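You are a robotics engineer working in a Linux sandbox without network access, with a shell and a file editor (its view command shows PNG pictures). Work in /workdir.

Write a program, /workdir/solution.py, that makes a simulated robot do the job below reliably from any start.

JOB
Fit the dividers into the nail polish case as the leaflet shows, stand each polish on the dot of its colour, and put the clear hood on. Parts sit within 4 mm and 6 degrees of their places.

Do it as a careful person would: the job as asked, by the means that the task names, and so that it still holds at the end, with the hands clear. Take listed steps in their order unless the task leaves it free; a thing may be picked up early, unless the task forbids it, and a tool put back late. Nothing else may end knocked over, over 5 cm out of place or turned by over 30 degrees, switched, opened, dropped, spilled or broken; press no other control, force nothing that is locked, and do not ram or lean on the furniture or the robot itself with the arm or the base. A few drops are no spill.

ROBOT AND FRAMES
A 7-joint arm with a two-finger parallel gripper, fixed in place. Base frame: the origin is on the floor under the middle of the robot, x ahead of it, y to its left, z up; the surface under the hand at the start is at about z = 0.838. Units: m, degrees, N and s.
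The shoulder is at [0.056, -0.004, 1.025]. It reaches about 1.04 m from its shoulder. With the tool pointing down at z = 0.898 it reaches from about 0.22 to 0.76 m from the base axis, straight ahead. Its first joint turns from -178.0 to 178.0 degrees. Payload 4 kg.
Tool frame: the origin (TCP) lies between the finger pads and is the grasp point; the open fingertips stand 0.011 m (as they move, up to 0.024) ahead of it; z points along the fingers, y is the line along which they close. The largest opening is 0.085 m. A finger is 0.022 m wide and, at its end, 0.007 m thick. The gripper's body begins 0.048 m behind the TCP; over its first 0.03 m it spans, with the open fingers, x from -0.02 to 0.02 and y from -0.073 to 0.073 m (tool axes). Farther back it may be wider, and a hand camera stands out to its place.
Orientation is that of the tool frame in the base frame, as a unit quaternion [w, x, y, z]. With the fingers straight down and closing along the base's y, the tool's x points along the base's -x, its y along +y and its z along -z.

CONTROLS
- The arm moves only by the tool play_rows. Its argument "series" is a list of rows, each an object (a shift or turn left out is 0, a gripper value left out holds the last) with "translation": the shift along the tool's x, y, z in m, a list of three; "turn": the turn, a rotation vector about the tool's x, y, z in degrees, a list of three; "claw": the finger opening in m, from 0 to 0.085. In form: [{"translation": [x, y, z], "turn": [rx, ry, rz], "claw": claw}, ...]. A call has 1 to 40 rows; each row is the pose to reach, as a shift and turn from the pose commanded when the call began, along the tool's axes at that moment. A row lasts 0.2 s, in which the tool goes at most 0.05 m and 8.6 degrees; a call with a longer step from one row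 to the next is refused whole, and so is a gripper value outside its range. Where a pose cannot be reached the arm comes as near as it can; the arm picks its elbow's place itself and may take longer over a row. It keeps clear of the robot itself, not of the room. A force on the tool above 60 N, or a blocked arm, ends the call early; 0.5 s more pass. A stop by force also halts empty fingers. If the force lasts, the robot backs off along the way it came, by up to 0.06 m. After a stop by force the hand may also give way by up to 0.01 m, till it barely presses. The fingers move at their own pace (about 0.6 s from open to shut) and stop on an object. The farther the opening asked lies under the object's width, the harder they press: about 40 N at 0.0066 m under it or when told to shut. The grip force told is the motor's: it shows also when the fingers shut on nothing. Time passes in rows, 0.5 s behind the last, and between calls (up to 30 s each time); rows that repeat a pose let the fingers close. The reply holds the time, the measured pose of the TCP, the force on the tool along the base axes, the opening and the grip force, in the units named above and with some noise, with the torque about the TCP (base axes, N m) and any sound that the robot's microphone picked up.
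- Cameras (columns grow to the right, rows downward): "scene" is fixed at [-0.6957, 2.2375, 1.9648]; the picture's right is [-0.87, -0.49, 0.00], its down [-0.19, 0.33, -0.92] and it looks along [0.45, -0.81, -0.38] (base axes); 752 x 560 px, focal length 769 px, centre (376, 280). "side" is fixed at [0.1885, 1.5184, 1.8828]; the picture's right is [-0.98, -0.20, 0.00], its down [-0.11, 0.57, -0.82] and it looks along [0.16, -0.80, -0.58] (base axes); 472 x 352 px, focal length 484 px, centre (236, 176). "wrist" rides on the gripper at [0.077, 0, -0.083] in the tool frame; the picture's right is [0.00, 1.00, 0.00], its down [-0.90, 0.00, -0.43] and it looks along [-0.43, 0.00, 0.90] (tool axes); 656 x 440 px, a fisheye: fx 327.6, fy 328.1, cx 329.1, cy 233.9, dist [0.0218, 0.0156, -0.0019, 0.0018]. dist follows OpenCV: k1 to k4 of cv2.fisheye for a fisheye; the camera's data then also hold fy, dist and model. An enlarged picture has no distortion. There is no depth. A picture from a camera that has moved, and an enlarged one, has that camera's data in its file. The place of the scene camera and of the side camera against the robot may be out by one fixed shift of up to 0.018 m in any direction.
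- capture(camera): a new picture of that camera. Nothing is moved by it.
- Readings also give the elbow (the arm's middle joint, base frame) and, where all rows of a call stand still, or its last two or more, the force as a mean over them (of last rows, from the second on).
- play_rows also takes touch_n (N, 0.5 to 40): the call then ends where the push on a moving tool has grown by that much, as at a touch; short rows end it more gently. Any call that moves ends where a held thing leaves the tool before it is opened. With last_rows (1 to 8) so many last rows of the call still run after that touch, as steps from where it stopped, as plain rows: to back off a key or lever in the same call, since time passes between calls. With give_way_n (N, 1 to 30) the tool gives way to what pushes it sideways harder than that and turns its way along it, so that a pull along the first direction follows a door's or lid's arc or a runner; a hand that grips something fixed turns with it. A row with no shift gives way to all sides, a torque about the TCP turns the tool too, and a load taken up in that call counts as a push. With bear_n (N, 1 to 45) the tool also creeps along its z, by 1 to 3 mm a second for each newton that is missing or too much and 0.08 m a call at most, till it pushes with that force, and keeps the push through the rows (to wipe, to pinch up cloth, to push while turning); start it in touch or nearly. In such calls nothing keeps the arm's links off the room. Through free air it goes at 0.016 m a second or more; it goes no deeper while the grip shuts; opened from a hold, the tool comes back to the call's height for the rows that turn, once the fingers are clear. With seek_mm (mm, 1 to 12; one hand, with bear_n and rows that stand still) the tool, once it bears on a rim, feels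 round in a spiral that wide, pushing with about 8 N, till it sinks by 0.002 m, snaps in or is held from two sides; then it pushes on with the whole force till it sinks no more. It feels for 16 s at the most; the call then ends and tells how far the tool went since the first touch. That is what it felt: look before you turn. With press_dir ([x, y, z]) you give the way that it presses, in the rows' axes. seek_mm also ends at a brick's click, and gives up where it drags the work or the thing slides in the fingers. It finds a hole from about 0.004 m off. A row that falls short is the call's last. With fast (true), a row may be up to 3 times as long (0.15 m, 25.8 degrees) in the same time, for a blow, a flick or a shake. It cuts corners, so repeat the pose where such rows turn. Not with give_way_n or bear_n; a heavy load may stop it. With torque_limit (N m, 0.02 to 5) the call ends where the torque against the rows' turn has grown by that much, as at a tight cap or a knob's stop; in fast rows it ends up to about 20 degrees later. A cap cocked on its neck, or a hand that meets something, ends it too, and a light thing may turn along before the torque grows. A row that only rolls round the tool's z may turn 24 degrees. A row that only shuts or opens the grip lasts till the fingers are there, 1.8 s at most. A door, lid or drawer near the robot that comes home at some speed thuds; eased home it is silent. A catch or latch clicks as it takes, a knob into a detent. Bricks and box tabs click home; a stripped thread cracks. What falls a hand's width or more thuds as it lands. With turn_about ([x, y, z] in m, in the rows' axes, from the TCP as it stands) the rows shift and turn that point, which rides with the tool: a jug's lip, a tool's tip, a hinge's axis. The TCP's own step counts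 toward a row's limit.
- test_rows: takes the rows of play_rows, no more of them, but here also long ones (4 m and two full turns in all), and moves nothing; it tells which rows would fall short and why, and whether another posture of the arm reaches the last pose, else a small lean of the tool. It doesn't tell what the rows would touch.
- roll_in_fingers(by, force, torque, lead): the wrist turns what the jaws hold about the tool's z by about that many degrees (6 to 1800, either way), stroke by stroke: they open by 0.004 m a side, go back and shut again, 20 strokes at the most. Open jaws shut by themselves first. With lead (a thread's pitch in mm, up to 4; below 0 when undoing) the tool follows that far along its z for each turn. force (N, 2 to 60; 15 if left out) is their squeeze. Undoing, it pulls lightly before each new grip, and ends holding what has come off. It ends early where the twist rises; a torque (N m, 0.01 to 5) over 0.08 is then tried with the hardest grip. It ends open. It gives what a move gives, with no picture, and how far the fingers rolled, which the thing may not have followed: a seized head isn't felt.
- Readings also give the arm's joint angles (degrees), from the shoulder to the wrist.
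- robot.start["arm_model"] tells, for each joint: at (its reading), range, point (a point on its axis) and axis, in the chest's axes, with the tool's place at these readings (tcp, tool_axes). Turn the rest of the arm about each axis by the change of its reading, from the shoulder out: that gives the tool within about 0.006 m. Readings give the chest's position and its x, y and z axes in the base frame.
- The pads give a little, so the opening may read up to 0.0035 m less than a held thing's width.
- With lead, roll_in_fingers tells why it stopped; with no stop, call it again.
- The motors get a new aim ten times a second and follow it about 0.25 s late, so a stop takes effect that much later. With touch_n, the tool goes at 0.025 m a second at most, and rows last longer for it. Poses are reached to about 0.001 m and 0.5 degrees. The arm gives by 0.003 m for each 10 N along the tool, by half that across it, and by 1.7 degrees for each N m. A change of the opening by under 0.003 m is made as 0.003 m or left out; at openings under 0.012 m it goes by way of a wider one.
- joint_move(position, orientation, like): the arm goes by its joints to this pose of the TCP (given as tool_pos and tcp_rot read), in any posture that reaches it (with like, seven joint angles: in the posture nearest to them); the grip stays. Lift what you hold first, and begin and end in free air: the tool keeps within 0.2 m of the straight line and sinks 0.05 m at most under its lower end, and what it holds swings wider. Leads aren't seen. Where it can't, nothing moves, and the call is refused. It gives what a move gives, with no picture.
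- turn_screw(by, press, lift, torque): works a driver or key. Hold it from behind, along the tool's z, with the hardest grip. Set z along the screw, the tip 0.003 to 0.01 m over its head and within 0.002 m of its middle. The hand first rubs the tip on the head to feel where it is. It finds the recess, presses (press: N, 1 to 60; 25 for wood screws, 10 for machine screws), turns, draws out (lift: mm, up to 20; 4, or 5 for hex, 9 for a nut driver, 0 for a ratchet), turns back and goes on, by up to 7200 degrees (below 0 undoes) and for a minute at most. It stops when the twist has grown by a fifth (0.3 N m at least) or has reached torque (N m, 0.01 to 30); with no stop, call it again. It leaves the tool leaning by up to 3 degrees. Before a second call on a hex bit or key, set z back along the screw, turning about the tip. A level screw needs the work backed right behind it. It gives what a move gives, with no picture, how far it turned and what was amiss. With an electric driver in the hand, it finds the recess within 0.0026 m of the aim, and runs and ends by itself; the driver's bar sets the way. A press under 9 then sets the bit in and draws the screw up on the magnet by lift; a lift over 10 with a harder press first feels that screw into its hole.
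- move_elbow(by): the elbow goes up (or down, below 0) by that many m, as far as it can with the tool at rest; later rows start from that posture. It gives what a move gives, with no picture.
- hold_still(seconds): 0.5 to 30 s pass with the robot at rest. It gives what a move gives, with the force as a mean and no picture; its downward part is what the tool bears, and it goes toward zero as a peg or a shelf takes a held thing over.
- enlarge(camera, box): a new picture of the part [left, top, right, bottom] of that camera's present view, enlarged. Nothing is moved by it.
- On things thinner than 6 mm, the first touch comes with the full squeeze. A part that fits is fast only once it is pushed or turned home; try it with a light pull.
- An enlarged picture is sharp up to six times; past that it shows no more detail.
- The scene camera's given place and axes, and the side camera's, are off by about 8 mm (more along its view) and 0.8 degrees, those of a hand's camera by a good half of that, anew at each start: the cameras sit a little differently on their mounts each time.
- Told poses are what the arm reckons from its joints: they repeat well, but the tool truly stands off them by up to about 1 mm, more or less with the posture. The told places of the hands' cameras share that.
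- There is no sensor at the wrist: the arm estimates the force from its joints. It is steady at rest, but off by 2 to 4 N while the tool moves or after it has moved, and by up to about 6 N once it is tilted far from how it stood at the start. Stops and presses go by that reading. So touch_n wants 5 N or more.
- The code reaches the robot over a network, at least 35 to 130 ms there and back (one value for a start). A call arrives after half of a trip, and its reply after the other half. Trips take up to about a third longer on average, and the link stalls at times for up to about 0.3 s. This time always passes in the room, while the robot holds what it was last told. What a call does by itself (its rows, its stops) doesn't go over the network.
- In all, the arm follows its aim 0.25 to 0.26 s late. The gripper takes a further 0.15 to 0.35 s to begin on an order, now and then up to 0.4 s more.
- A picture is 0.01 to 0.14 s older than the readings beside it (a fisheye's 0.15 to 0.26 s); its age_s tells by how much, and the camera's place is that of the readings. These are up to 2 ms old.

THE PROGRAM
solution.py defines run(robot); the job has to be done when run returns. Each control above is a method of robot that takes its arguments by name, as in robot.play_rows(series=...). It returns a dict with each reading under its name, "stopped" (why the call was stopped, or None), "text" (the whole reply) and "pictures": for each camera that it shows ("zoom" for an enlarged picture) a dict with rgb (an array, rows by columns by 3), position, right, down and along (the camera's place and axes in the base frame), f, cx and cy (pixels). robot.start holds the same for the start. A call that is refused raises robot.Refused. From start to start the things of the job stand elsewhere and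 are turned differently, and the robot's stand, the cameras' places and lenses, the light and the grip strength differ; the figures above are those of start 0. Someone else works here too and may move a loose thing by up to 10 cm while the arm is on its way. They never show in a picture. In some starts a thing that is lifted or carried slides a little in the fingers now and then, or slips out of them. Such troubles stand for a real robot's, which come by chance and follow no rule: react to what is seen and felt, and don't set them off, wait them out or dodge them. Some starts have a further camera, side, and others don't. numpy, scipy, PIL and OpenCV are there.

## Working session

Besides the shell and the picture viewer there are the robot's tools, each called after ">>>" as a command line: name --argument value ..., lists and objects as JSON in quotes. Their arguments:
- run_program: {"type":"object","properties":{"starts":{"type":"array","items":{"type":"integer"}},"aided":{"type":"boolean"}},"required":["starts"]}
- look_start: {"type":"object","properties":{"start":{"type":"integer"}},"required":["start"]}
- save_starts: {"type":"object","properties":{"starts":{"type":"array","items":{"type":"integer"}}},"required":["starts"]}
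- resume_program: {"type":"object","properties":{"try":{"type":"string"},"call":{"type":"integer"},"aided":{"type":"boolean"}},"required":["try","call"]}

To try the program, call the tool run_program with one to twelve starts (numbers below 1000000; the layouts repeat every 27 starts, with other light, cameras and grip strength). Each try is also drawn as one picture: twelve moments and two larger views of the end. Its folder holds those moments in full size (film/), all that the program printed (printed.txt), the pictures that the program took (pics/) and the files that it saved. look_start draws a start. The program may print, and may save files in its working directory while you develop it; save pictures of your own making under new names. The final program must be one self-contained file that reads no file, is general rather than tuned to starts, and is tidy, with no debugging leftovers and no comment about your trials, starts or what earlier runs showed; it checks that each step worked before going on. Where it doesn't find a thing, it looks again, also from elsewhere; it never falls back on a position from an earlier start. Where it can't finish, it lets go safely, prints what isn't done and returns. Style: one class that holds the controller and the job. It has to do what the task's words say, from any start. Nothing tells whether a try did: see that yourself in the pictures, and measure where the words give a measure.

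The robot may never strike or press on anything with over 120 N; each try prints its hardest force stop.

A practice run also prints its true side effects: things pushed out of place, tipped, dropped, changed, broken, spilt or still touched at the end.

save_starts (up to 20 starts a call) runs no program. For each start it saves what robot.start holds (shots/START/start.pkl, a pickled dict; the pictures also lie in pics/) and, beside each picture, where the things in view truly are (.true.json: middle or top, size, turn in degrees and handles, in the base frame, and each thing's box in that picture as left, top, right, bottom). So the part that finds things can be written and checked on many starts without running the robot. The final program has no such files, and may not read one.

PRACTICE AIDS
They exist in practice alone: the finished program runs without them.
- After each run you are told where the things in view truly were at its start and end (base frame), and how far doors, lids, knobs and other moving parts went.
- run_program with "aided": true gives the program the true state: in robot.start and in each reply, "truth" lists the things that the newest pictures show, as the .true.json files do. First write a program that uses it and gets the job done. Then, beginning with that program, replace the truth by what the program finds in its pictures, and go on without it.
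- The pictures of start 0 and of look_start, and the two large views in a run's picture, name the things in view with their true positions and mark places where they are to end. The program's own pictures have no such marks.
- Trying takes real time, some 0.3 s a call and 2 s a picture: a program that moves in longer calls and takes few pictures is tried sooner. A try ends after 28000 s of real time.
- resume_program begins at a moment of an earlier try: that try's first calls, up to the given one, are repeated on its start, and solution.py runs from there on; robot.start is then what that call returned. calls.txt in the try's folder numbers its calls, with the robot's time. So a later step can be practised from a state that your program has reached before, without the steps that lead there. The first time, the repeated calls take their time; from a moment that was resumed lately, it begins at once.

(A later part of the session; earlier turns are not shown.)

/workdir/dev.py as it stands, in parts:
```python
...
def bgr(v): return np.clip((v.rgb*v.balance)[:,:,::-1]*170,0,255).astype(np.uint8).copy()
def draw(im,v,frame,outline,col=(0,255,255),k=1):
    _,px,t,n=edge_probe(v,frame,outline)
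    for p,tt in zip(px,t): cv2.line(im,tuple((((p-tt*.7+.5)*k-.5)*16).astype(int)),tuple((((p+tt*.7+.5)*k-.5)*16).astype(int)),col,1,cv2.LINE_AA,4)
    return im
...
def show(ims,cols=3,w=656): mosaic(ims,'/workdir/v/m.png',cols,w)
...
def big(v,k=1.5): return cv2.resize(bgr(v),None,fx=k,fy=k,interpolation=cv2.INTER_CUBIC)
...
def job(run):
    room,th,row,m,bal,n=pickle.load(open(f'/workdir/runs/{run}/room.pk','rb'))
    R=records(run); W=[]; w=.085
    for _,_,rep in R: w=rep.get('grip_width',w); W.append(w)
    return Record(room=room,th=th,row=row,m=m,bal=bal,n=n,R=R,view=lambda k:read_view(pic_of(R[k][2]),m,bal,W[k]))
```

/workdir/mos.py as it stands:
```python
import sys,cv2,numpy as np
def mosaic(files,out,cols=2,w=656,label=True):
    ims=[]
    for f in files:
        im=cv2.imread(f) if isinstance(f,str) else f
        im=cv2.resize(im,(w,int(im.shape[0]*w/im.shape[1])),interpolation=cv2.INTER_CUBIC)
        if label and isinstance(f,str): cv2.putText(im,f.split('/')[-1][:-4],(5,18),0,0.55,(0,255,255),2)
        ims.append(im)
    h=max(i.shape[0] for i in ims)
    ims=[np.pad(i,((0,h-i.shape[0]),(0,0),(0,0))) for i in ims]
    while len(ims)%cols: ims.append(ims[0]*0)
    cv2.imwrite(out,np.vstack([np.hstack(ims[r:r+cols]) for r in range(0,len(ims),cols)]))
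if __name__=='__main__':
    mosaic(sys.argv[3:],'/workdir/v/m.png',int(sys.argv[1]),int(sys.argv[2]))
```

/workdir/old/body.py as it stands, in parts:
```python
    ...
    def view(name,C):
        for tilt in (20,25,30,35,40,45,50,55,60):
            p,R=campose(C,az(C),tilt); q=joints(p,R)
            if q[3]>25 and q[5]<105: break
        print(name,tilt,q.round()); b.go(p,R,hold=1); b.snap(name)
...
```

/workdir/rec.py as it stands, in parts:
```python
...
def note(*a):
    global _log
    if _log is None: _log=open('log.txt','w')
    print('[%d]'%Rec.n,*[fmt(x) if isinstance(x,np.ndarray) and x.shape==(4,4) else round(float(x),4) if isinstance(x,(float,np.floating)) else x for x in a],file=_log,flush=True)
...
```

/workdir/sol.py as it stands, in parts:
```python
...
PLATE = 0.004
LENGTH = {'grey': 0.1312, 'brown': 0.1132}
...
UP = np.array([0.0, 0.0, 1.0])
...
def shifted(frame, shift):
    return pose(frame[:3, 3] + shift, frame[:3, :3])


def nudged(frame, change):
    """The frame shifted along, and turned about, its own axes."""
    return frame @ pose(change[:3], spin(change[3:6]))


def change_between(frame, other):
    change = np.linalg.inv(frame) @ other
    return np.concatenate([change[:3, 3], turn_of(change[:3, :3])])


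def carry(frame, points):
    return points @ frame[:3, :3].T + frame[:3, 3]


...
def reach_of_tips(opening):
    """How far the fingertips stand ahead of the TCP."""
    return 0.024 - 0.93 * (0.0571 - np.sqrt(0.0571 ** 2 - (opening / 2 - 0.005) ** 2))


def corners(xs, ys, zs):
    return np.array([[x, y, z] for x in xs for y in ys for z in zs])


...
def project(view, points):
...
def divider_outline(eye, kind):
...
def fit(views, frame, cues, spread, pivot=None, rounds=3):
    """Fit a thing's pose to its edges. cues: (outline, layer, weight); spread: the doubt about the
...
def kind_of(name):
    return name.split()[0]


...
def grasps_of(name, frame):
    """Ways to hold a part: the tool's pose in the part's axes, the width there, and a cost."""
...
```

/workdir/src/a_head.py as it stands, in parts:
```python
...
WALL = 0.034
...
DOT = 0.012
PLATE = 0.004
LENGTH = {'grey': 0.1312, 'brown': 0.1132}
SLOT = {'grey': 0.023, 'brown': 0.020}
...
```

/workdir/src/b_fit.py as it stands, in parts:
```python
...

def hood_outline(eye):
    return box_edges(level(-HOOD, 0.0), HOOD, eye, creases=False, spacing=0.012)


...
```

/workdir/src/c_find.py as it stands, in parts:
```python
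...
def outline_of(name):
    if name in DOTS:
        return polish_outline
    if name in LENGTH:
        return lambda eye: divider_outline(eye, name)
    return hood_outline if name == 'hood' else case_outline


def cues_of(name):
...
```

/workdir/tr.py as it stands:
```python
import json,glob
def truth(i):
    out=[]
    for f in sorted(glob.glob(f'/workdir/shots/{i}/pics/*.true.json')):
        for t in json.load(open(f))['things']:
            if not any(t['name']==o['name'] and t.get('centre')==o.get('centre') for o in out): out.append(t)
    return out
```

```bash
cd /workdir && cat runs/014_start22/log.txt | grep -v '   play' | cut -c1-200 | tail -50; ls runs/014_start22; grep -v '   play' runs/014_start0/log.txt | cut -c1-170 | sed -n '30,140p'
```

```text
[48]   route 1.0 8
[50]   route 1.0 8
[52]   route 1.0 8
[54] hood 0.7068 [ 547.2 -498.7  845.4] yaw 93.4 tilt [ 0.  -0.1]
[54] grey [np.float64(0.95), np.float64(0.9), np.float64(0.27), np.float64(0.09)]
[54] brown [np.float64(0.65), np.float64(0.54), np.float64(0.11), np.float64(0.1)]
[54] candidate teal 0.3873 [473.   40.7 844.3] yaw 0.0 tilt [-0.  0.]
[54] candidate blue 0.4602 [469.7 102.4 845.2] yaw -0.0 tilt [-0. -0.]
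[54] candidate purple 0.4237 [596.5 145.  844.6] yaw 0.0 tilt [-0. -0.]
[54] candidate green 0.5331 [607.1 210.9 845.3] yaw -0.0 tilt [ 0. -0.]
[54] candidate white 0.6613 [515.3 171.  848.8] yaw -0.0 tilt [ 0. -0.]
[54]   route 1.0 9
[56]   route 1.0 9
[58]   route 1.0 8
[60]   inspected 0.4167 [515.7 170.5 846.7] yaw -0.0 tilt [-0.  0.]
[60] candidate pink 0.4299 [542.   69.1 845.2] yaw -0.0 tilt [ 0. -0.]
[60] candidate yellow 0.5471 [461.6 235.8 846.5] yaw -0.0 tilt [0. 0.]
[60] candidate orange 0.5026 [551.1 -31.3 845.8] yaw 0.0 tilt [0. 0.]
[60] candidate red 0.4727 [607.6  17.4 844.7] yaw -0.0 tilt [-0.  0.]
[60] PLAN grey 1 seat m23.6 e2.89 w4 lean 1>0 q7 33>-73
[60]   route 0.96 17
[62] again grey 1 0.9252 0.3939 d[ 0.5 -0.1  0. ] r[0.4 0.  0.1] [ 534.1 -285.1  846.1] yaw 3.5 tilt [-1.  -0.1]
[66] in hand grey 1 0.8576 d[ 0.3  0.2 -0.2] r[0.  0.1 0.1]
[69] in hand grey 1 0.879 d[-0.2  0.2  0.2] r[ 0.  -0.4  0.2]
[69]   route 1.0 18
[71] case again 0.9703 d[ 0.3 -0.7  0. ] r[-0.  0.  0.]
[72] in hand grey 1 0.753 d[0.3 0.2 0.1] r[-0.   0.1  0.2]
[75] lowered 0.0044 stopped in row 22: the force on the tool changed by as much as was asked; the commanded pose now lies on the row's line, as far along as the tool got
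[77] case again 0.9548 d[-0.5 -0.3  0. ] r[-0.   0.  -0.1]
[78] in hand grey 1 0.7843 d[0.2 0.2 0.2] r[-0.   0.2  0.2]
[81] lowered 0.0043 stopped in row 22: the force on the tool changed by as much as was asked; the commanded pose now lies on the row's line, as far along as the tool got
[83] case again 0.9586 d[0.3 0.  0. ] r[-0.  0.  0.]
[84] in hand grey 1 0.7632 d[0.3 0.2 0.4] r[ 0.  -0.2  0.2]
[87] lowered 0.0041 stopped in row 22: the force on the tool changed by as much as was asked; the commanded pose now lies on the row's line, as far along as the tool got
[89] case again 0.9675 d[-0.2 -0.1  0. ] r[-0.   0.  -0.2]
[90] in hand grey 1 0.7773 d[0.3 0.2 0.1] r[ 0.  -0.   0.2]
[93] lowered 0.0351 stopped in row 6: the force on the tool changed by as much as was asked; the commanded pose now lies on the row's line, as far along as the tool got
[95] case again 0.9722 d[ 0.  -0.1  0. ] r[-0.  0.  0.]
[96] in hand grey 1 0.7737 d[ 0.3 -0.1  0.2] r[ 0.   0.3 -0.1]
[99] lowered 0.0369 stopped in row 5: the force on the tool changed by as much as was asked; the commanded pose now lies on the row's line, as far along as the tool got
[101] case again 0.965 d[-0.3  0.1  0. ] r[-0.  0.  0.]
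[102] in hand grey 1 0.7955 d[0.3 0.2 0.4] r[-0.  -0.   0.2]
[105] lowered 0.0042 stopped in row 20: the force on the tool changed by as much as was asked; the commanded pose now lies on the row's line, as far along as the tool got
[107] case again 0.941 d[-0.2 -1.3  0. ] r[-0.   0.  -0.1]
[108] in hand grey 1 0.7697 d[0.5 0.1 0.4] r[0.  0.  0.1]
[111] lowered 0.0371 stopped in row 5: the force on the tool changed by as much as was asked; the commanded pose now lies on the row's line, as far along as the tool got
[113] case again 0.9624 d[ 0.1 -0.1  0. ] r[-0.  0. -0.]
[114] in hand grey 1 0.81 d[0.2 0.3 0.4] r[-0.  -0.3  0.2]
[117] lowered 0.0355 stopped in row 6: the force on the tool changed by as much as was asked; the commanded pose now lies on the row's line, as far along as the tool got
[118] TROUBLE the grey 1 part does not go in
calls.txt
film
film.png
log.txt
pics
printed.txt
rec.pk
room.pk
solution.py
[55]   route 1.0 9
[57]   route 1.0 8
[59]   inspected 0.3255 [673.9 155.8 845.9] yaw -0.0 tilt [ 0. -0.]
[59] candidate pink 0.3355 [595.4 189.1 845.1] yaw -0.0 tilt [ 0. -0.]
[59] candidate yellow 0.6027 [492.6 219.4 851.4] yaw 89.4 tilt [ -0.6 -57.3]
[59] candidate orange 0.6326 [595.6  56.7 844.8] yaw 0.0 tilt [0. 0.]
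[59] candidate red 0.5301 [487.5 158.8 850.8] yaw 90.1 tilt [  0.1 -57.3]
[59] PLAN grey 1 seat m23.6 e2.87 w4 lean 0>0 q7 18>-80
[59]   route 0.96 17
[61] again grey 1 0.9363 0.3982 d[-0.7  0.8  0. ] r[-0.3 -0.   0.1] [ 552.5 -233.1  846.1] yaw 173.6 tilt [ 0.1 -0. ]
[65] in hand grey 1 0.8474 d[-0.2  0.4 -0.5] r[ 0.  -0.6  0.2]
[68] in hand grey 1 0.8728 d[-0.6  0.4  0.8] r[ 0.  -0.1  0.3]
[68]   route 1.0 17
[70] case again 0.9624 d[ 0.6 -0.2 -0. ] r[ 0.   0.  -0.1]
[71] in hand grey 1 0.8338 d[-0.   0.1 -0.4] r[ 0.  -0.1  0. ]
[74] lowered 0.0002 stopped in row 23: the force on the tool changed by as much as was asked; the commanded pose now lies on the row's line, as far along as the tool got
[78] case again 0.964 d[-0.2  0.1 -0. ] r[ 0.  0. -0.]
[79] again grey 1 0.9115 0.128 d[ 0.   0.4 -0. ] r[ 0.3 -0.   0.1] [ 603.7 -100.6  850.1] yaw -91.2 tilt [-0.  -0.3]
[79] PLAN grey 2 seat m23.6 e2.72 w4 lean 1>0 q7 22>-80
[79]   route 1.0 17
[81] again grey 2 0.9174 0.3605 d[-0.4  0.3  0. ] r[-0.4  0.  -0.2] [ 548.2 -271.1  846. ] yaw 173.7 tilt [-0.4  0. ]
[85] in hand grey 2 0.8207 d[0.1 0.3 0.4] r[0.  0.7 0.1]
[88] in hand grey 2 0.8667 d[-0.4  0.1 -0.1] r[ 0.  -0.6  0.1]
[88]   route 1.0 17
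[90] case again 0.9527 d[-0.1 -0.4 -0. ] r[0. 0. 0.]
[91] in hand grey 2 0.8542 d[-0.3  0.4  0.4] r[ 0.  -0.2  0.3]
[94] lowered -0.0006 stopped in row 23: the force on the tool changed by as much as was asked; the commanded pose now lies on the row's line, as far along as the tool got
[98] case again 0.901 d[ 0.2  0.1 -0. ] r[-0. -0. -0.]
[99] again grey 2 0.9138 0.1591 d[-0.   0.6 -0. ] r[ 0.2 -0.  -0.1] [563.6 -99.8 850.1] yaw -91.3 tilt [-0.  -0.2]
[99] PLAN brown 1 seat m23.1 e1.19 w4 lean 1>0 q7 25>12
[99]   route 1.0 17
[101] again brown 1 0.9011 0.3988 d[ 1.   1.4 -0. ] r[ 0.   0.  -0.1] [ 542.6 -309.2  846. ] yaw 173.6 tilt [-0.9  0.1]
[105] in hand brown 1 0.8415 d[ 0.4  0.3 -0. ] r[-0.   0.4  0.2]
[108] in hand brown 1 0.881 d[0.5 0.3 0.3] r[0.  1.1 0.2]
[108]   route 1.0 9
[110] case again 0.828 d[-0.2  0.7 -0. ] r[-0. -0.  0.]
[111] in hand brown 1 0.881 d[ 0.7  0.4 -0. ] r[-0.   1.2  0.3]
[114] lowered 0.0311 stopped in row 8: the force on the tool changed by as much as was asked; the commanded pose now lies on the row's line, as far along as the tool got
[116] case again 0.8478 d[ 0. -0. -0.] r[-0. -0.  0.]
[117] in hand brown 1 0.881 d[ 0.4  0.3 -0.2] r[-0.   1.2  0.2]
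[120] lowered 0.0319 stopped in row 8: the force on the tool changed by as much as was asked; the commanded pose now lies on the row's line, as far along as the tool got
[122] case again 0.8712 d[-0.2 -0.4 -0. ] r[-0. -0. -0.]
[123] in hand brown 1 0.881 d[ 0.3  0.2 -0. ] r[0.  1.3 0.1]
[126] lowered 0.0329 stopped in row 7: the force on the tool changed by as much as was asked; the commanded pose now lies on the row's line, as far along as the tool got
[128] case again 0.8471 d[ 0.1  0.2 -0. ] r[-0. -0.  0.]
[129] in hand brown 1 0.881 d[ 0.2  0.3 -0. ] r[0.  1.3 0.1]
[132] lowered 0.0 stopped in row 23: the force on the tool changed by as much as was asked; the commanded pose now lies on the row's line, as far along as the tool got
[136] case again 0.8606 d[ 0.2  0.2 -0. ] r[-0.  0. -0.]
[137] again brown 1 0.8861 0.6734 d[-0.4  0.7  0. ] r[ 0.3  0.  -0.1] [ 582.7 -122.4  850.1] yaw -1.3 tilt [ 0.3 -0. ]
[137] PLAN hood [ 345.4 -447.7  838. ] yaw 83.9 tilt [0. 0.] m21.6 e3.00 w24 lean 10>10 q7 -8>7
[137]   route 1.0 13
[139] again hood 0.8139 0.2334 d[0.2 0.4 0.1] r[ 0.  -0.  -0.2] [ 528.2 -445.9  845. ] yaw 83.6 tilt [ 0. -0.]
[143] in hand hood 0.8469 d[-0.7  0.1 -1.4] r[-0.   0.5 -0. ]
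[146] in hand hood 0.7791 d[-0.2  0.1 -1. ] r[-0.   0.2  0.1]
[146]   route 1.0 9
[148] in hand hood 0.8179 d[-1.1  0.3 -1.4] r[-0.1  0.7 -0. ]
[150] lowered -0.0008 None
[154] again hood 0.8144 0.142 d[-0.3  0.4  0. ] r[-0.  -0.  -0.1] [ 344.9 -448.   838. ] yaw 83.8 tilt [ 0. -0.]
[154] PLAN brown 2 seat m23.1 e1.19 w4 lean 1>0 q7 29>7
[154]   route 1.0 11
[156] again brown 2 0.9071 0.4277 d[ 1.7  1.  -0. ] r[-0.1  0.  -0.3] [ 538.2 -347.   845.9] yaw 173.6 tilt [-0.7  0.1]
[160] in hand brown 2 0.8626 d[0.8 0.3 0.6] r[-0.   0.7  0.2]
[163] in hand brown 2 0.881 d[0.4 0.4 0.4] r[-0.   0.8  0.2]
[163]   route 1.0 11
[165] case again 0.7989 d[ 0.3  0.  -0. ] r[-0.   0.   0.1]
[166] in hand brown 2 0.881 d[1.  0.5 0.2] r[-0.   1.2  0.3]
[169] lowered 0.0322 stopped in row 7: the force on the tool changed by as much as was asked; the commanded pose now lies on the row's line, as far along as the tool got
[171] case again 0.8204 d[-0.4  0.3 -0. ] r[-0.   0.   0.5]
[172] in hand brown 2 0.881 d[ 0.7  0.4 -0. ] r[-0.   1.1  0.3]
[175] lowered 0.0322 stopped in row 7: the force on the tool changed by as much as was asked; the commanded pose now lies on the row's line, as far along as the tool got
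[177] case again 0.8387 d[ 0.1 -0.3 -0. ] r[-0.   0.  -0.5]
[178] in hand brown 2 0.881 d[ 0.8  0.4 -0. ] r[-0.   1.1  0.3]
[181] lowered 0.0334 stopped in row 7: the force on the tool changed by as much as was asked; the commanded pose now lies on the row's line, as far along as the tool got
[183] case again 0.7432 d[-0.  -0.1 -0. ] r[-0.  0.  0.]
[184] in hand brown 2 0.881 d[0.6 0.1 0.1] r[0.  1.3 0.1]
[187] lowered -0.0001 stopped in row 23: the force on the tool changed by as much as was asked; the commanded pose now lies on the row's line, as far along as the tool go
[191] case again 0.7065 d[-0.   0.2 -0. ] r[-0.  0. -0.]
[192] again brown 2 0.8798 0.6755 d[-0.4  0.2  0. ] r[0.2 0.  0.2] [583.7 -76.9 850.1] yaw -0.9 tilt [0.2 0. ]
[192] PLAN teal seat m24.6 e2.38 w16 lean 0>0 q7 3>-1
[192]   route 1.0 9
[194] again teal 0.6796 0.5293 d[ 0.2 -0.6  0. ] r[ 0. -0. -0.] [531.2  97.5 846. ] yaw -0.0 tilt [ 0. -0.]
[198] in hand teal 0.4344 d[-0.  -0.  -0.2] r[0.  0.3 0. ]
[201] in hand teal 0.4594 d[-0.1 -0.  -0.2] r[0.  0.2 0. ]
[201]   route 0.96 12
[203] case again 0.7542 d[ 0.2 -0.1 -0. ] r[-0.   0.   0.2]
[204] in hand teal 0.6501 d[ 0.   0.  -0.3] r[ 0.   0.8 -0. ]
[207] lowered -0.0002 None
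[211] case again 0.7748 d[-0.6 -0.1 -0. ] r[-0.   0.  -0.2]
[212] again teal 0.6716 0.6041 d[-0.3  0.6 -0. ] r[-0.  0. -0.] [ 623.2 -146.1  850.1] yaw -91.1 tilt [0. 0.]
[212] PLAN blue seat m20.4 e2.16 w16 lean 30>60 q7 -111>37
[212]   route 0.96 17
[214] again blue 0.7679 0.6598 d[-1.2  0.   0.3] r[-0. -0. -0.] [483.9 274.9 852.7] yaw 86.7 tilt [ -3.3 -57.2]
[218] in hand blue 0.5933 d[ 0.  -0.2  1. ] r[ 0.  -0.3 -0.1]
[221] in hand blue 0.7032 d[-0.  -0.1  1. ] r[ 0.  -0.7 -0.1]
[221]   route 0.8773 28
[223] case again 0.752 d[-0.5  0.1 -0. ] r[-0.  -0.  -0.3]
[224] in hand blue 0.6942 d[-0.2 -0.1  0.6] r[ 0.  -0.7 -0.1]
[227] lowered 0.0002 None
[231] case again 0.6241 d[ 0.2  0.4 -0. ] r[ 0.   0.  -0.1]
[232] again blue 0.6587 0.6211 d[-0.2  0.1  0. ] r[ 0. -0.  0.] [ 624.  -100.2  850.1] yaw -91.5 tilt [0. 0.]
[232] PLAN purple seat m22.3 e1.73 w16 lean 20>20 q7 -124>-57
[232]   route 0.96 49
[235] again purple 0.6819 0.5489 d[-1.2  0.2  0. ] r[-0. -0. -0.] [680.6  77.5 846. ] yaw -0.0 tilt [-0. -0.]
[239] in hand purple 0.6531 d[ 0.3 -0.   0.3] r[ 0.  0. -0.]
[242] in hand purple 0.6644 d[0.1 0.  0.2] r[-0.   0.1  0. ]
[242]   route 0.9 18
[244] case again 0.6456 d[ 0.4  0.2 -0. ] r[-0.  -0.   0.2]
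[245] in hand purple 0.61 d[0.3 0.  0.5] r[ 0.   0.4 -0. ]
[248] lowered 0.0 stopped in row 23: the force on the tool changed by as much as was asked; the commanded pose now lies on the row's line, as far along as the tool got
[252] case again 0.6976 d[-0.1 -0.3  0. ] r[-0.  -0.   0.1]
[253] again purple 0.7002 0.3471 d[0.1 0.8 0. ] r[-0. -0.  0.] [625.7 -54.7 850.1] yaw -91.2 tilt [0. 0.]
```

```bash
cd /workdir && cat > t20.py <<'EOF'
from dev import *
J=job('014_start22')
ims=[]
for k in (69,72):
    v=J.view(k); im=bgr(v); im2=im.copy(); im2[v.clear<1]//=2; ims+= [im,im2]
J=job('014_start0')
for k in (108,201,221,146):
    v=J.view(k); im=bgr(v); im2=im.copy(); im2[v.clear<1]//=2; ims+= [im2]
show(ims,4,480)
EOF
python3 t20.py
```

```text
(no output)
```

View /workdir/v/m.png

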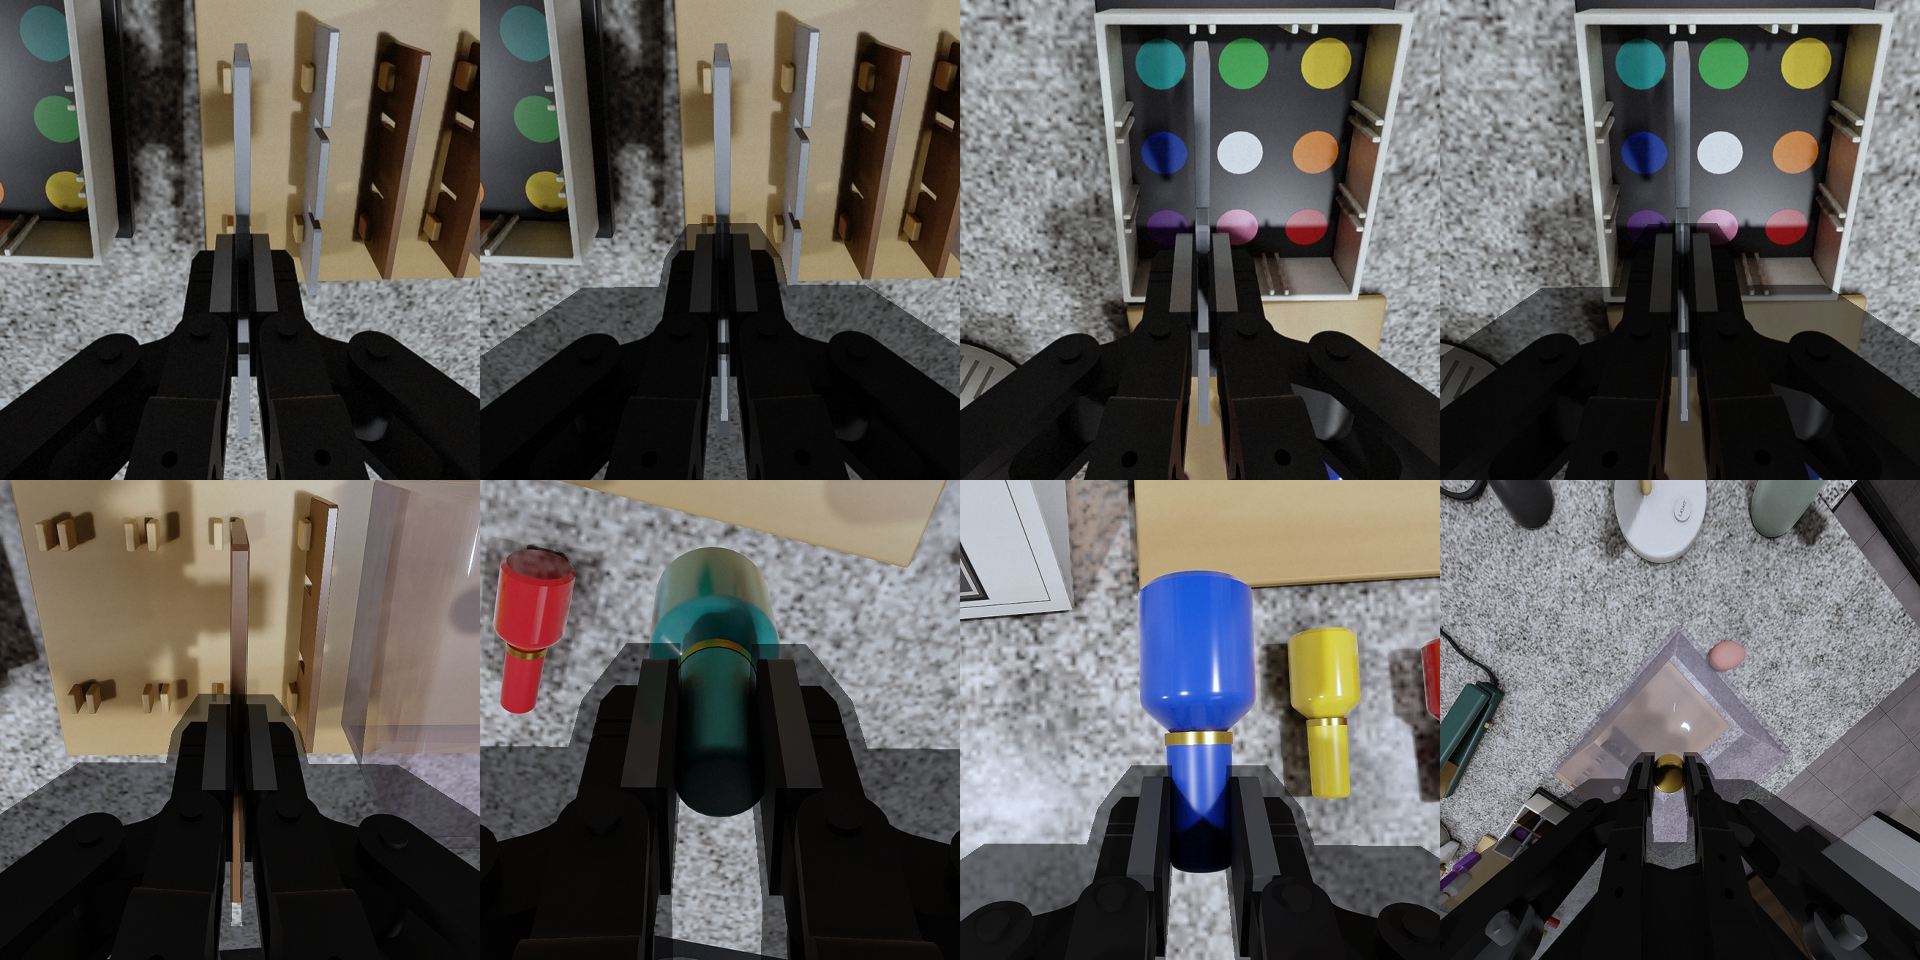

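```bash
cd /workdir && cat >> src/c_find.py <<'EOF'


def divider_ends(eye, kind, creases):
    edges = divider_outline(eye, kind)
    edges = edges[abs(edges[:, 4]) > 1e-4]
    return edges if creases else edges[(abs(edges[:, 0]) > 0.05) & ((edges[:, 0] * eye[0] < 0) | (edges[:, 2] < 0.01))]


def find_held(view, name, frame, width):
    """The best (score, pose) of a part in the fingers, which may have slid or swung in them."""
    kind, clear = kind_of(name), view.clear.copy()
    gap = project(view, carry(view.tool, corners((-0.085, 0.03), (-width / 2 - 0.0004, width / 2 + 0.0004), (-0.005, 0.03))))
    cv2.fillConvexPoly(clear, cv2.convexHull(gap.round().astype(np.int32)), 1)
    view, cues = Record(**{**vars(view), 'clear': clear}), cues_of(kind)
    if kind in LENGTH:
        cues = [(outline_of(kind), 'edges', 0.3), (lambda eye: divider_ends(eye, kind, True), 'edges', 4.0)]
        cues += [(lambda eye: divider_ends(eye, kind, False), kind, 4.0)] * (kind == 'brown')
    pivot = nudged(view.tool, [0, 0, reach_of_tips(width) - 0.01, 0, 0, 0])
    found = []
    for slide, swing in product((0.0, 0.005), (0, -7, 7)):
        guess = shifted(nudged(pivot, [0, 0, 0, 0, np.radians(swing), 0]), -slide * UP)
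        fitted, support = fit([view], guess @ np.linalg.inv(pivot) @ frame, cues, [2, 0.3, 2.5, 0.2, 3, 0.3], guess)
        change = change_between(pivot, fitted @ np.linalg.inv(frame) @ pivot)
        found.append((support - 6 * np.linalg.norm(change[:3]) - 0.3 * abs(change[4]), fitted))
        note('      try', slide, swing, support, change_text(pivot, fitted @ np.linalg.inv(frame) @ pivot))  #D
    return max(found, key=lambda item: item[0])
EOF
cat > t21.py <<'EOF'
from dev import *
sol.note=lambda *a:print(*[round(float(x),2) if isinstance(x,(float,np.floating)) else x for x in a]) if len(sys.argv)>1 else None
def change_text(a,b):
    c=change_between(a,b); return 'd%s r%s'%((c[:3]*1e3).round(1),np.degrees(c[3:]).round(1))
sol.change_text=change_text
ims=[]
for run,name,ks in (('014_start22','grey 1',(66,69,72,78,96,102)),('014_start0','grey 1',(65,68,71)),('014_start0','grey 2',(85,88,91)),('014_start0','brown 1',(105,108,111,129)),('014_start0','brown 2',(160,163,166,184))):
    J=job(run)
    g=[g for g in grasps_of(name,np.eye(4)) if abs(g.tool[2,2]+1)<1e-6][0]
    for k in ks:
        v=J.view(k); f=v.tool@np.linalg.inv(g.tool); t=time.time()
        s,ff=find_held(v,name,f,PLATE)
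        pv=nudged(v.tool,[0,0,reach_of_tips(PLATE)-.01,0,0,0])
        print(run,name,k,round(s,2),change_text(pv,ff@np.linalg.inv(f)@pv),round(time.time()-t,2))
        v.clear[:]=1
        ims.append(draw(big(v,2),v,ff,lambda e:divider_ends(e,kind_of(name),True),k=2)[:1250,590:740])
cv2.imwrite('v/m.png',np.hstack([ims[i] for i in (0,1,2,4,6,8,12,13,14,15,17,18)]))
EOF
python3 t21.py
```

```text
014_start22 grey 1 66 0.79 d[-0.1  0.   0.5] r[0.  0.7 0. ] 0.21
014_start22 grey 1 69 0.86 d[-0.6 -0.   0.8] r[ 0.  -0.5  0.1] 0.26
014_start22 grey 1 72 0.8 d[-0.5  0.   4.7] r[ 0.  -0.1  0.1] 0.27
014_start22 grey 1 78 0.81 d[-0.4  0.   4.6] r[ 0.  -0.2  0.1] 0.25
014_start22 grey 1 96 0.8 d[-0.5  0.   4.7] r[ 0.  -0.6  0.1] 0.25
014_start22 grey 1 102 0.82 d[-0.5  0.   4.7] r[-0.  -0.6  0.1] 0.26
014_start0 grey 1 65 0.74 d[-0.2  0.2  0.9] r[0.  0.7 0. ] 0.23
014_start0 grey 1 68 0.8 d[-0.5  0.2  1.3] r[ 0.  -0.3  0.1] 0.23
014_start0 grey 1 71 0.73 d[-0.4  0.2  1. ] r[ 0.  -0.3  0. ] 0.22
014_start0 grey 2 85 0.74 d[-0.3  0.2  0.5] r[0.  0.7 0. ] 0.21
014_start0 grey 2 88 0.74 d[-0.8  0.2  1.1] r[0.  0.3 0.1] 0.2
014_start0 grey 2 91 0.76 d[-0.5  0.2  0.9] r[ 0.  -0.2  0. ] 0.21
014_start0 brown 1 105 0.77 d[ 1.   0.1 -0.9] r[0. 2. 0.] 0.25
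014_start0 brown 1 108 0.77 d[ 1.6  0.1 -2. ] r[0.  2.8 0. ] 0.25
014_start0 brown 1 111 0.71 d[ 0.7  0.2 -0. ] r[0.  1.3 0.1] 0.25
014_start0 brown 1 129 0.7 d[ 0.7  0.2 -0. ] r[0.  1.4 0.1] 0.25
014_start0 brown 2 160 0.79 d[ 0.5  0.1 -1.6] r[0.  1.9 0. ] 0.25
014_start0 brown 2 163 0.73 d[4.  0.1 3. ] r[-0. -6.  0.] 0.25
014_start0 brown 2 166 0.71 d[0.6 0.2 0.5] r[ 0.  -0.5  0.1] 0.24
014_start0 brown 2 184 0.71 d[0.5 0.2 0.6] r[ 0.  -0.5  0.1] 0.25
```

View /workdir/v/m.png

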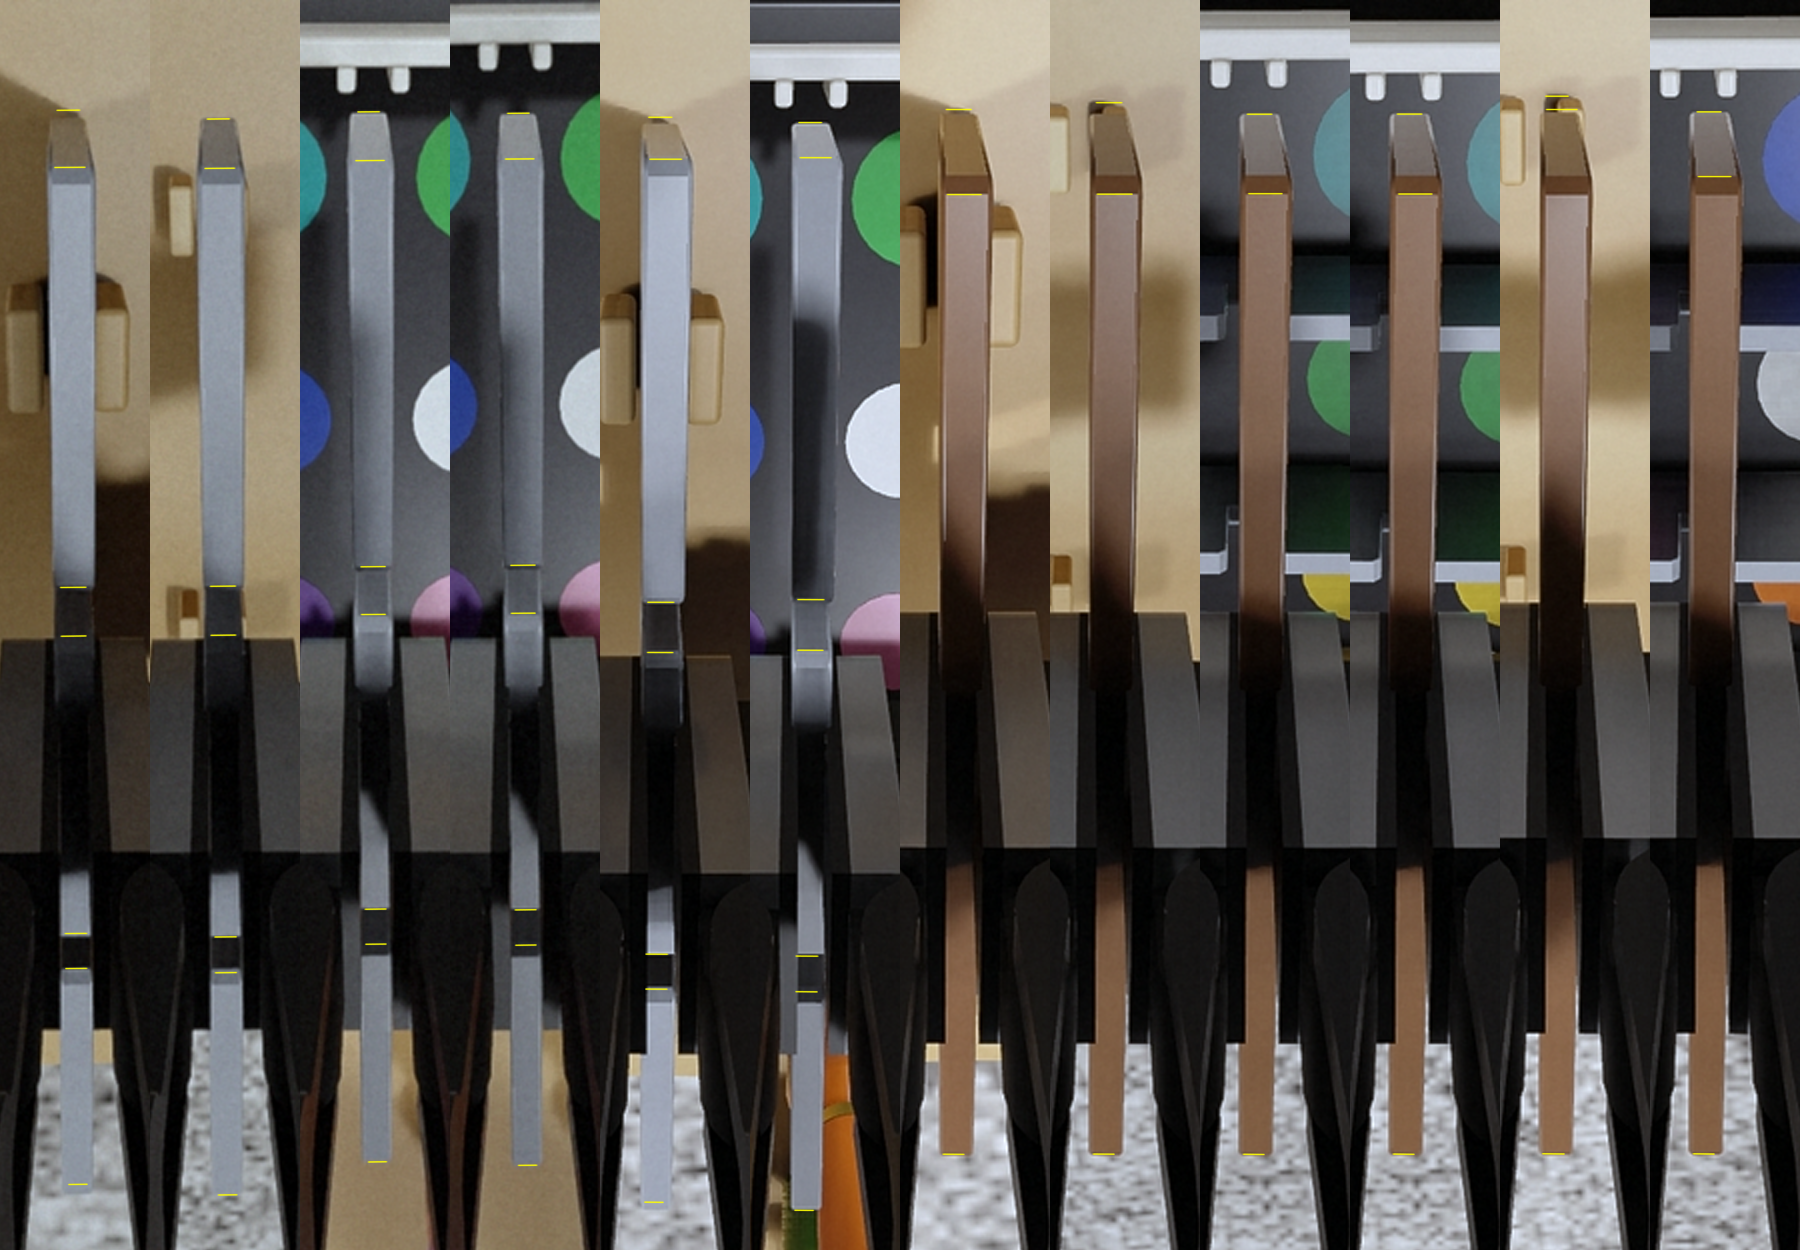

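```bash
cd /workdir && python3 - <<'EOF'
s=open('src/c_find.py').read()
a=s.index('def divider_ends'); b=s.index('def find_held')
s=s[:a].rstrip()+'\n\n\n'+s[b:]
s=s.replace("""        cues = [(outline_of(kind), 'edges', 0.3), (lambda eye: divider_ends(eye, kind, True), 'edges', 4.0)]
        cues += [(lambda eye: divider_ends(eye, kind, False), kind, 4.0)] * (kind == 'brown')
""","""        cues = [(outline_of(kind), 'edges', 0.3), (lambda eye: divider_ends(eye, kind), 'edges', 5.0)]
""")
open('src/c_find.py','w').write(s)
s=open('src/b_fit.py').read()
s=s.replace('''def hood_outline(eye):''','''def divider_ends(eye, kind):
    """The short edges, with their bevels, that an eye in the divider's own plane sees."""
    half, low = LENGTH[kind] / 2, WALL - BEVEL
    marks = [(half + BEVEL, BEVEL), (half + BEVEL, low), (half, WALL), (-half, WALL)]
    if kind == 'grey':
        marks += [(slot + x, z) for slot in (-SLOT[kind], SLOT[kind]) for x, z in ((0.0036, WALL), (-0.0026, low), (-0.0036, WALL))]
    return np.array([[np.sign(eye[0]) * x, 0, z, 0, 0.0013, 0, 1, 0, 0] for x, z in marks])


def hood_outline(eye):''')
open('src/b_fit.py','w').write(s)
s=open('src/a_head.py').read()
s=s.replace("PLATE = 0.004\n","PLATE, BEVEL = 0.004, 0.001\n")
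open('src/a_head.py','w').write(s)
EOF
sed -i 's/divider_ends(e,kind_of(name),True)/divider_ends(e,kind_of(name))/' t21.py; python3 t21.py
```

```text
014_start22 grey 1 66 0.89 d[-1.7 -0.   1.1] r[ 0.  -0.1  0.1] 0.21
014_start22 grey 1 69 0.9 d[-1.6  0.   0.8] r[ 0.  -0.2  0.1] 0.23
014_start22 grey 1 72 0.77 d[-1.5  0.   4.8] r[-0.   0.4  0.1] 0.18
014_start22 grey 1 78 0.79 d[-1.5  0.   4.8] r[-0.   0.2  0.1] 0.17
014_start22 grey 1 96 0.79 d[-0.   0.   3.1] r[0.  0.6 0.1] 0.19
014_start22 grey 1 102 0.79 d[-1.3  0.   4.3] r[0.  0.3 0.1] 0.18
014_start0 grey 1 65 0.86 d[-1.2  0.2  0.9] r[0.  0.6 0.1] 0.19
014_start0 grey 1 68 0.85 d[-1.6  0.2  1.4] r[0.  0.2 0.1] 0.19
014_start0 grey 1 71 0.76 d[-1.3  0.2  1.3] r[ 0.  -0.1  0.1] 0.19
014_start0 grey 2 85 0.84 d[-1.5  0.1  0.9] r[0.  0.6 0.1] 0.19
014_start0 grey 2 88 0.84 d[-1.7  0.2  1.1] r[0.  0.2 0.1] 0.19
014_start0 grey 2 91 0.78 d[-1.5  0.2  1. ] r[0.  0.2 0.1] 0.19
014_start0 brown 1 105 0.78 d[0.5 0.1 0.3] r[0.  1.1 0. ] 0.17
014_start0 brown 1 108 0.78 d[ 0.8  0.2 -0.3] r[0.  1.5 0. ] 0.18
014_start0 brown 1 111 0.79 d[0.1 0.2 1.3] r[0.  0.2 0. ] 0.17
014_start0 brown 1 129 0.78 d[0.1 0.2 1.3] r[0.  0.3 0.1] 0.17
014_start0 brown 2 160 0.77 d[-0.4  0.2  0.5] r[-0.   0.2  0.1] 0.18
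014_start0 brown 2 163 0.79 d[-0.3  0.2  0.2] r[-0.   0.5  0.1] 0.18
014_start0 brown 2 166 0.79 d[-0.5  0.2  0.6] r[0.  0.2 0.1] 0.25
014_start0 brown 2 184 0.79 d[-0.6  0.2  1. ] r[ 0. -0.  0.] 0.24
```

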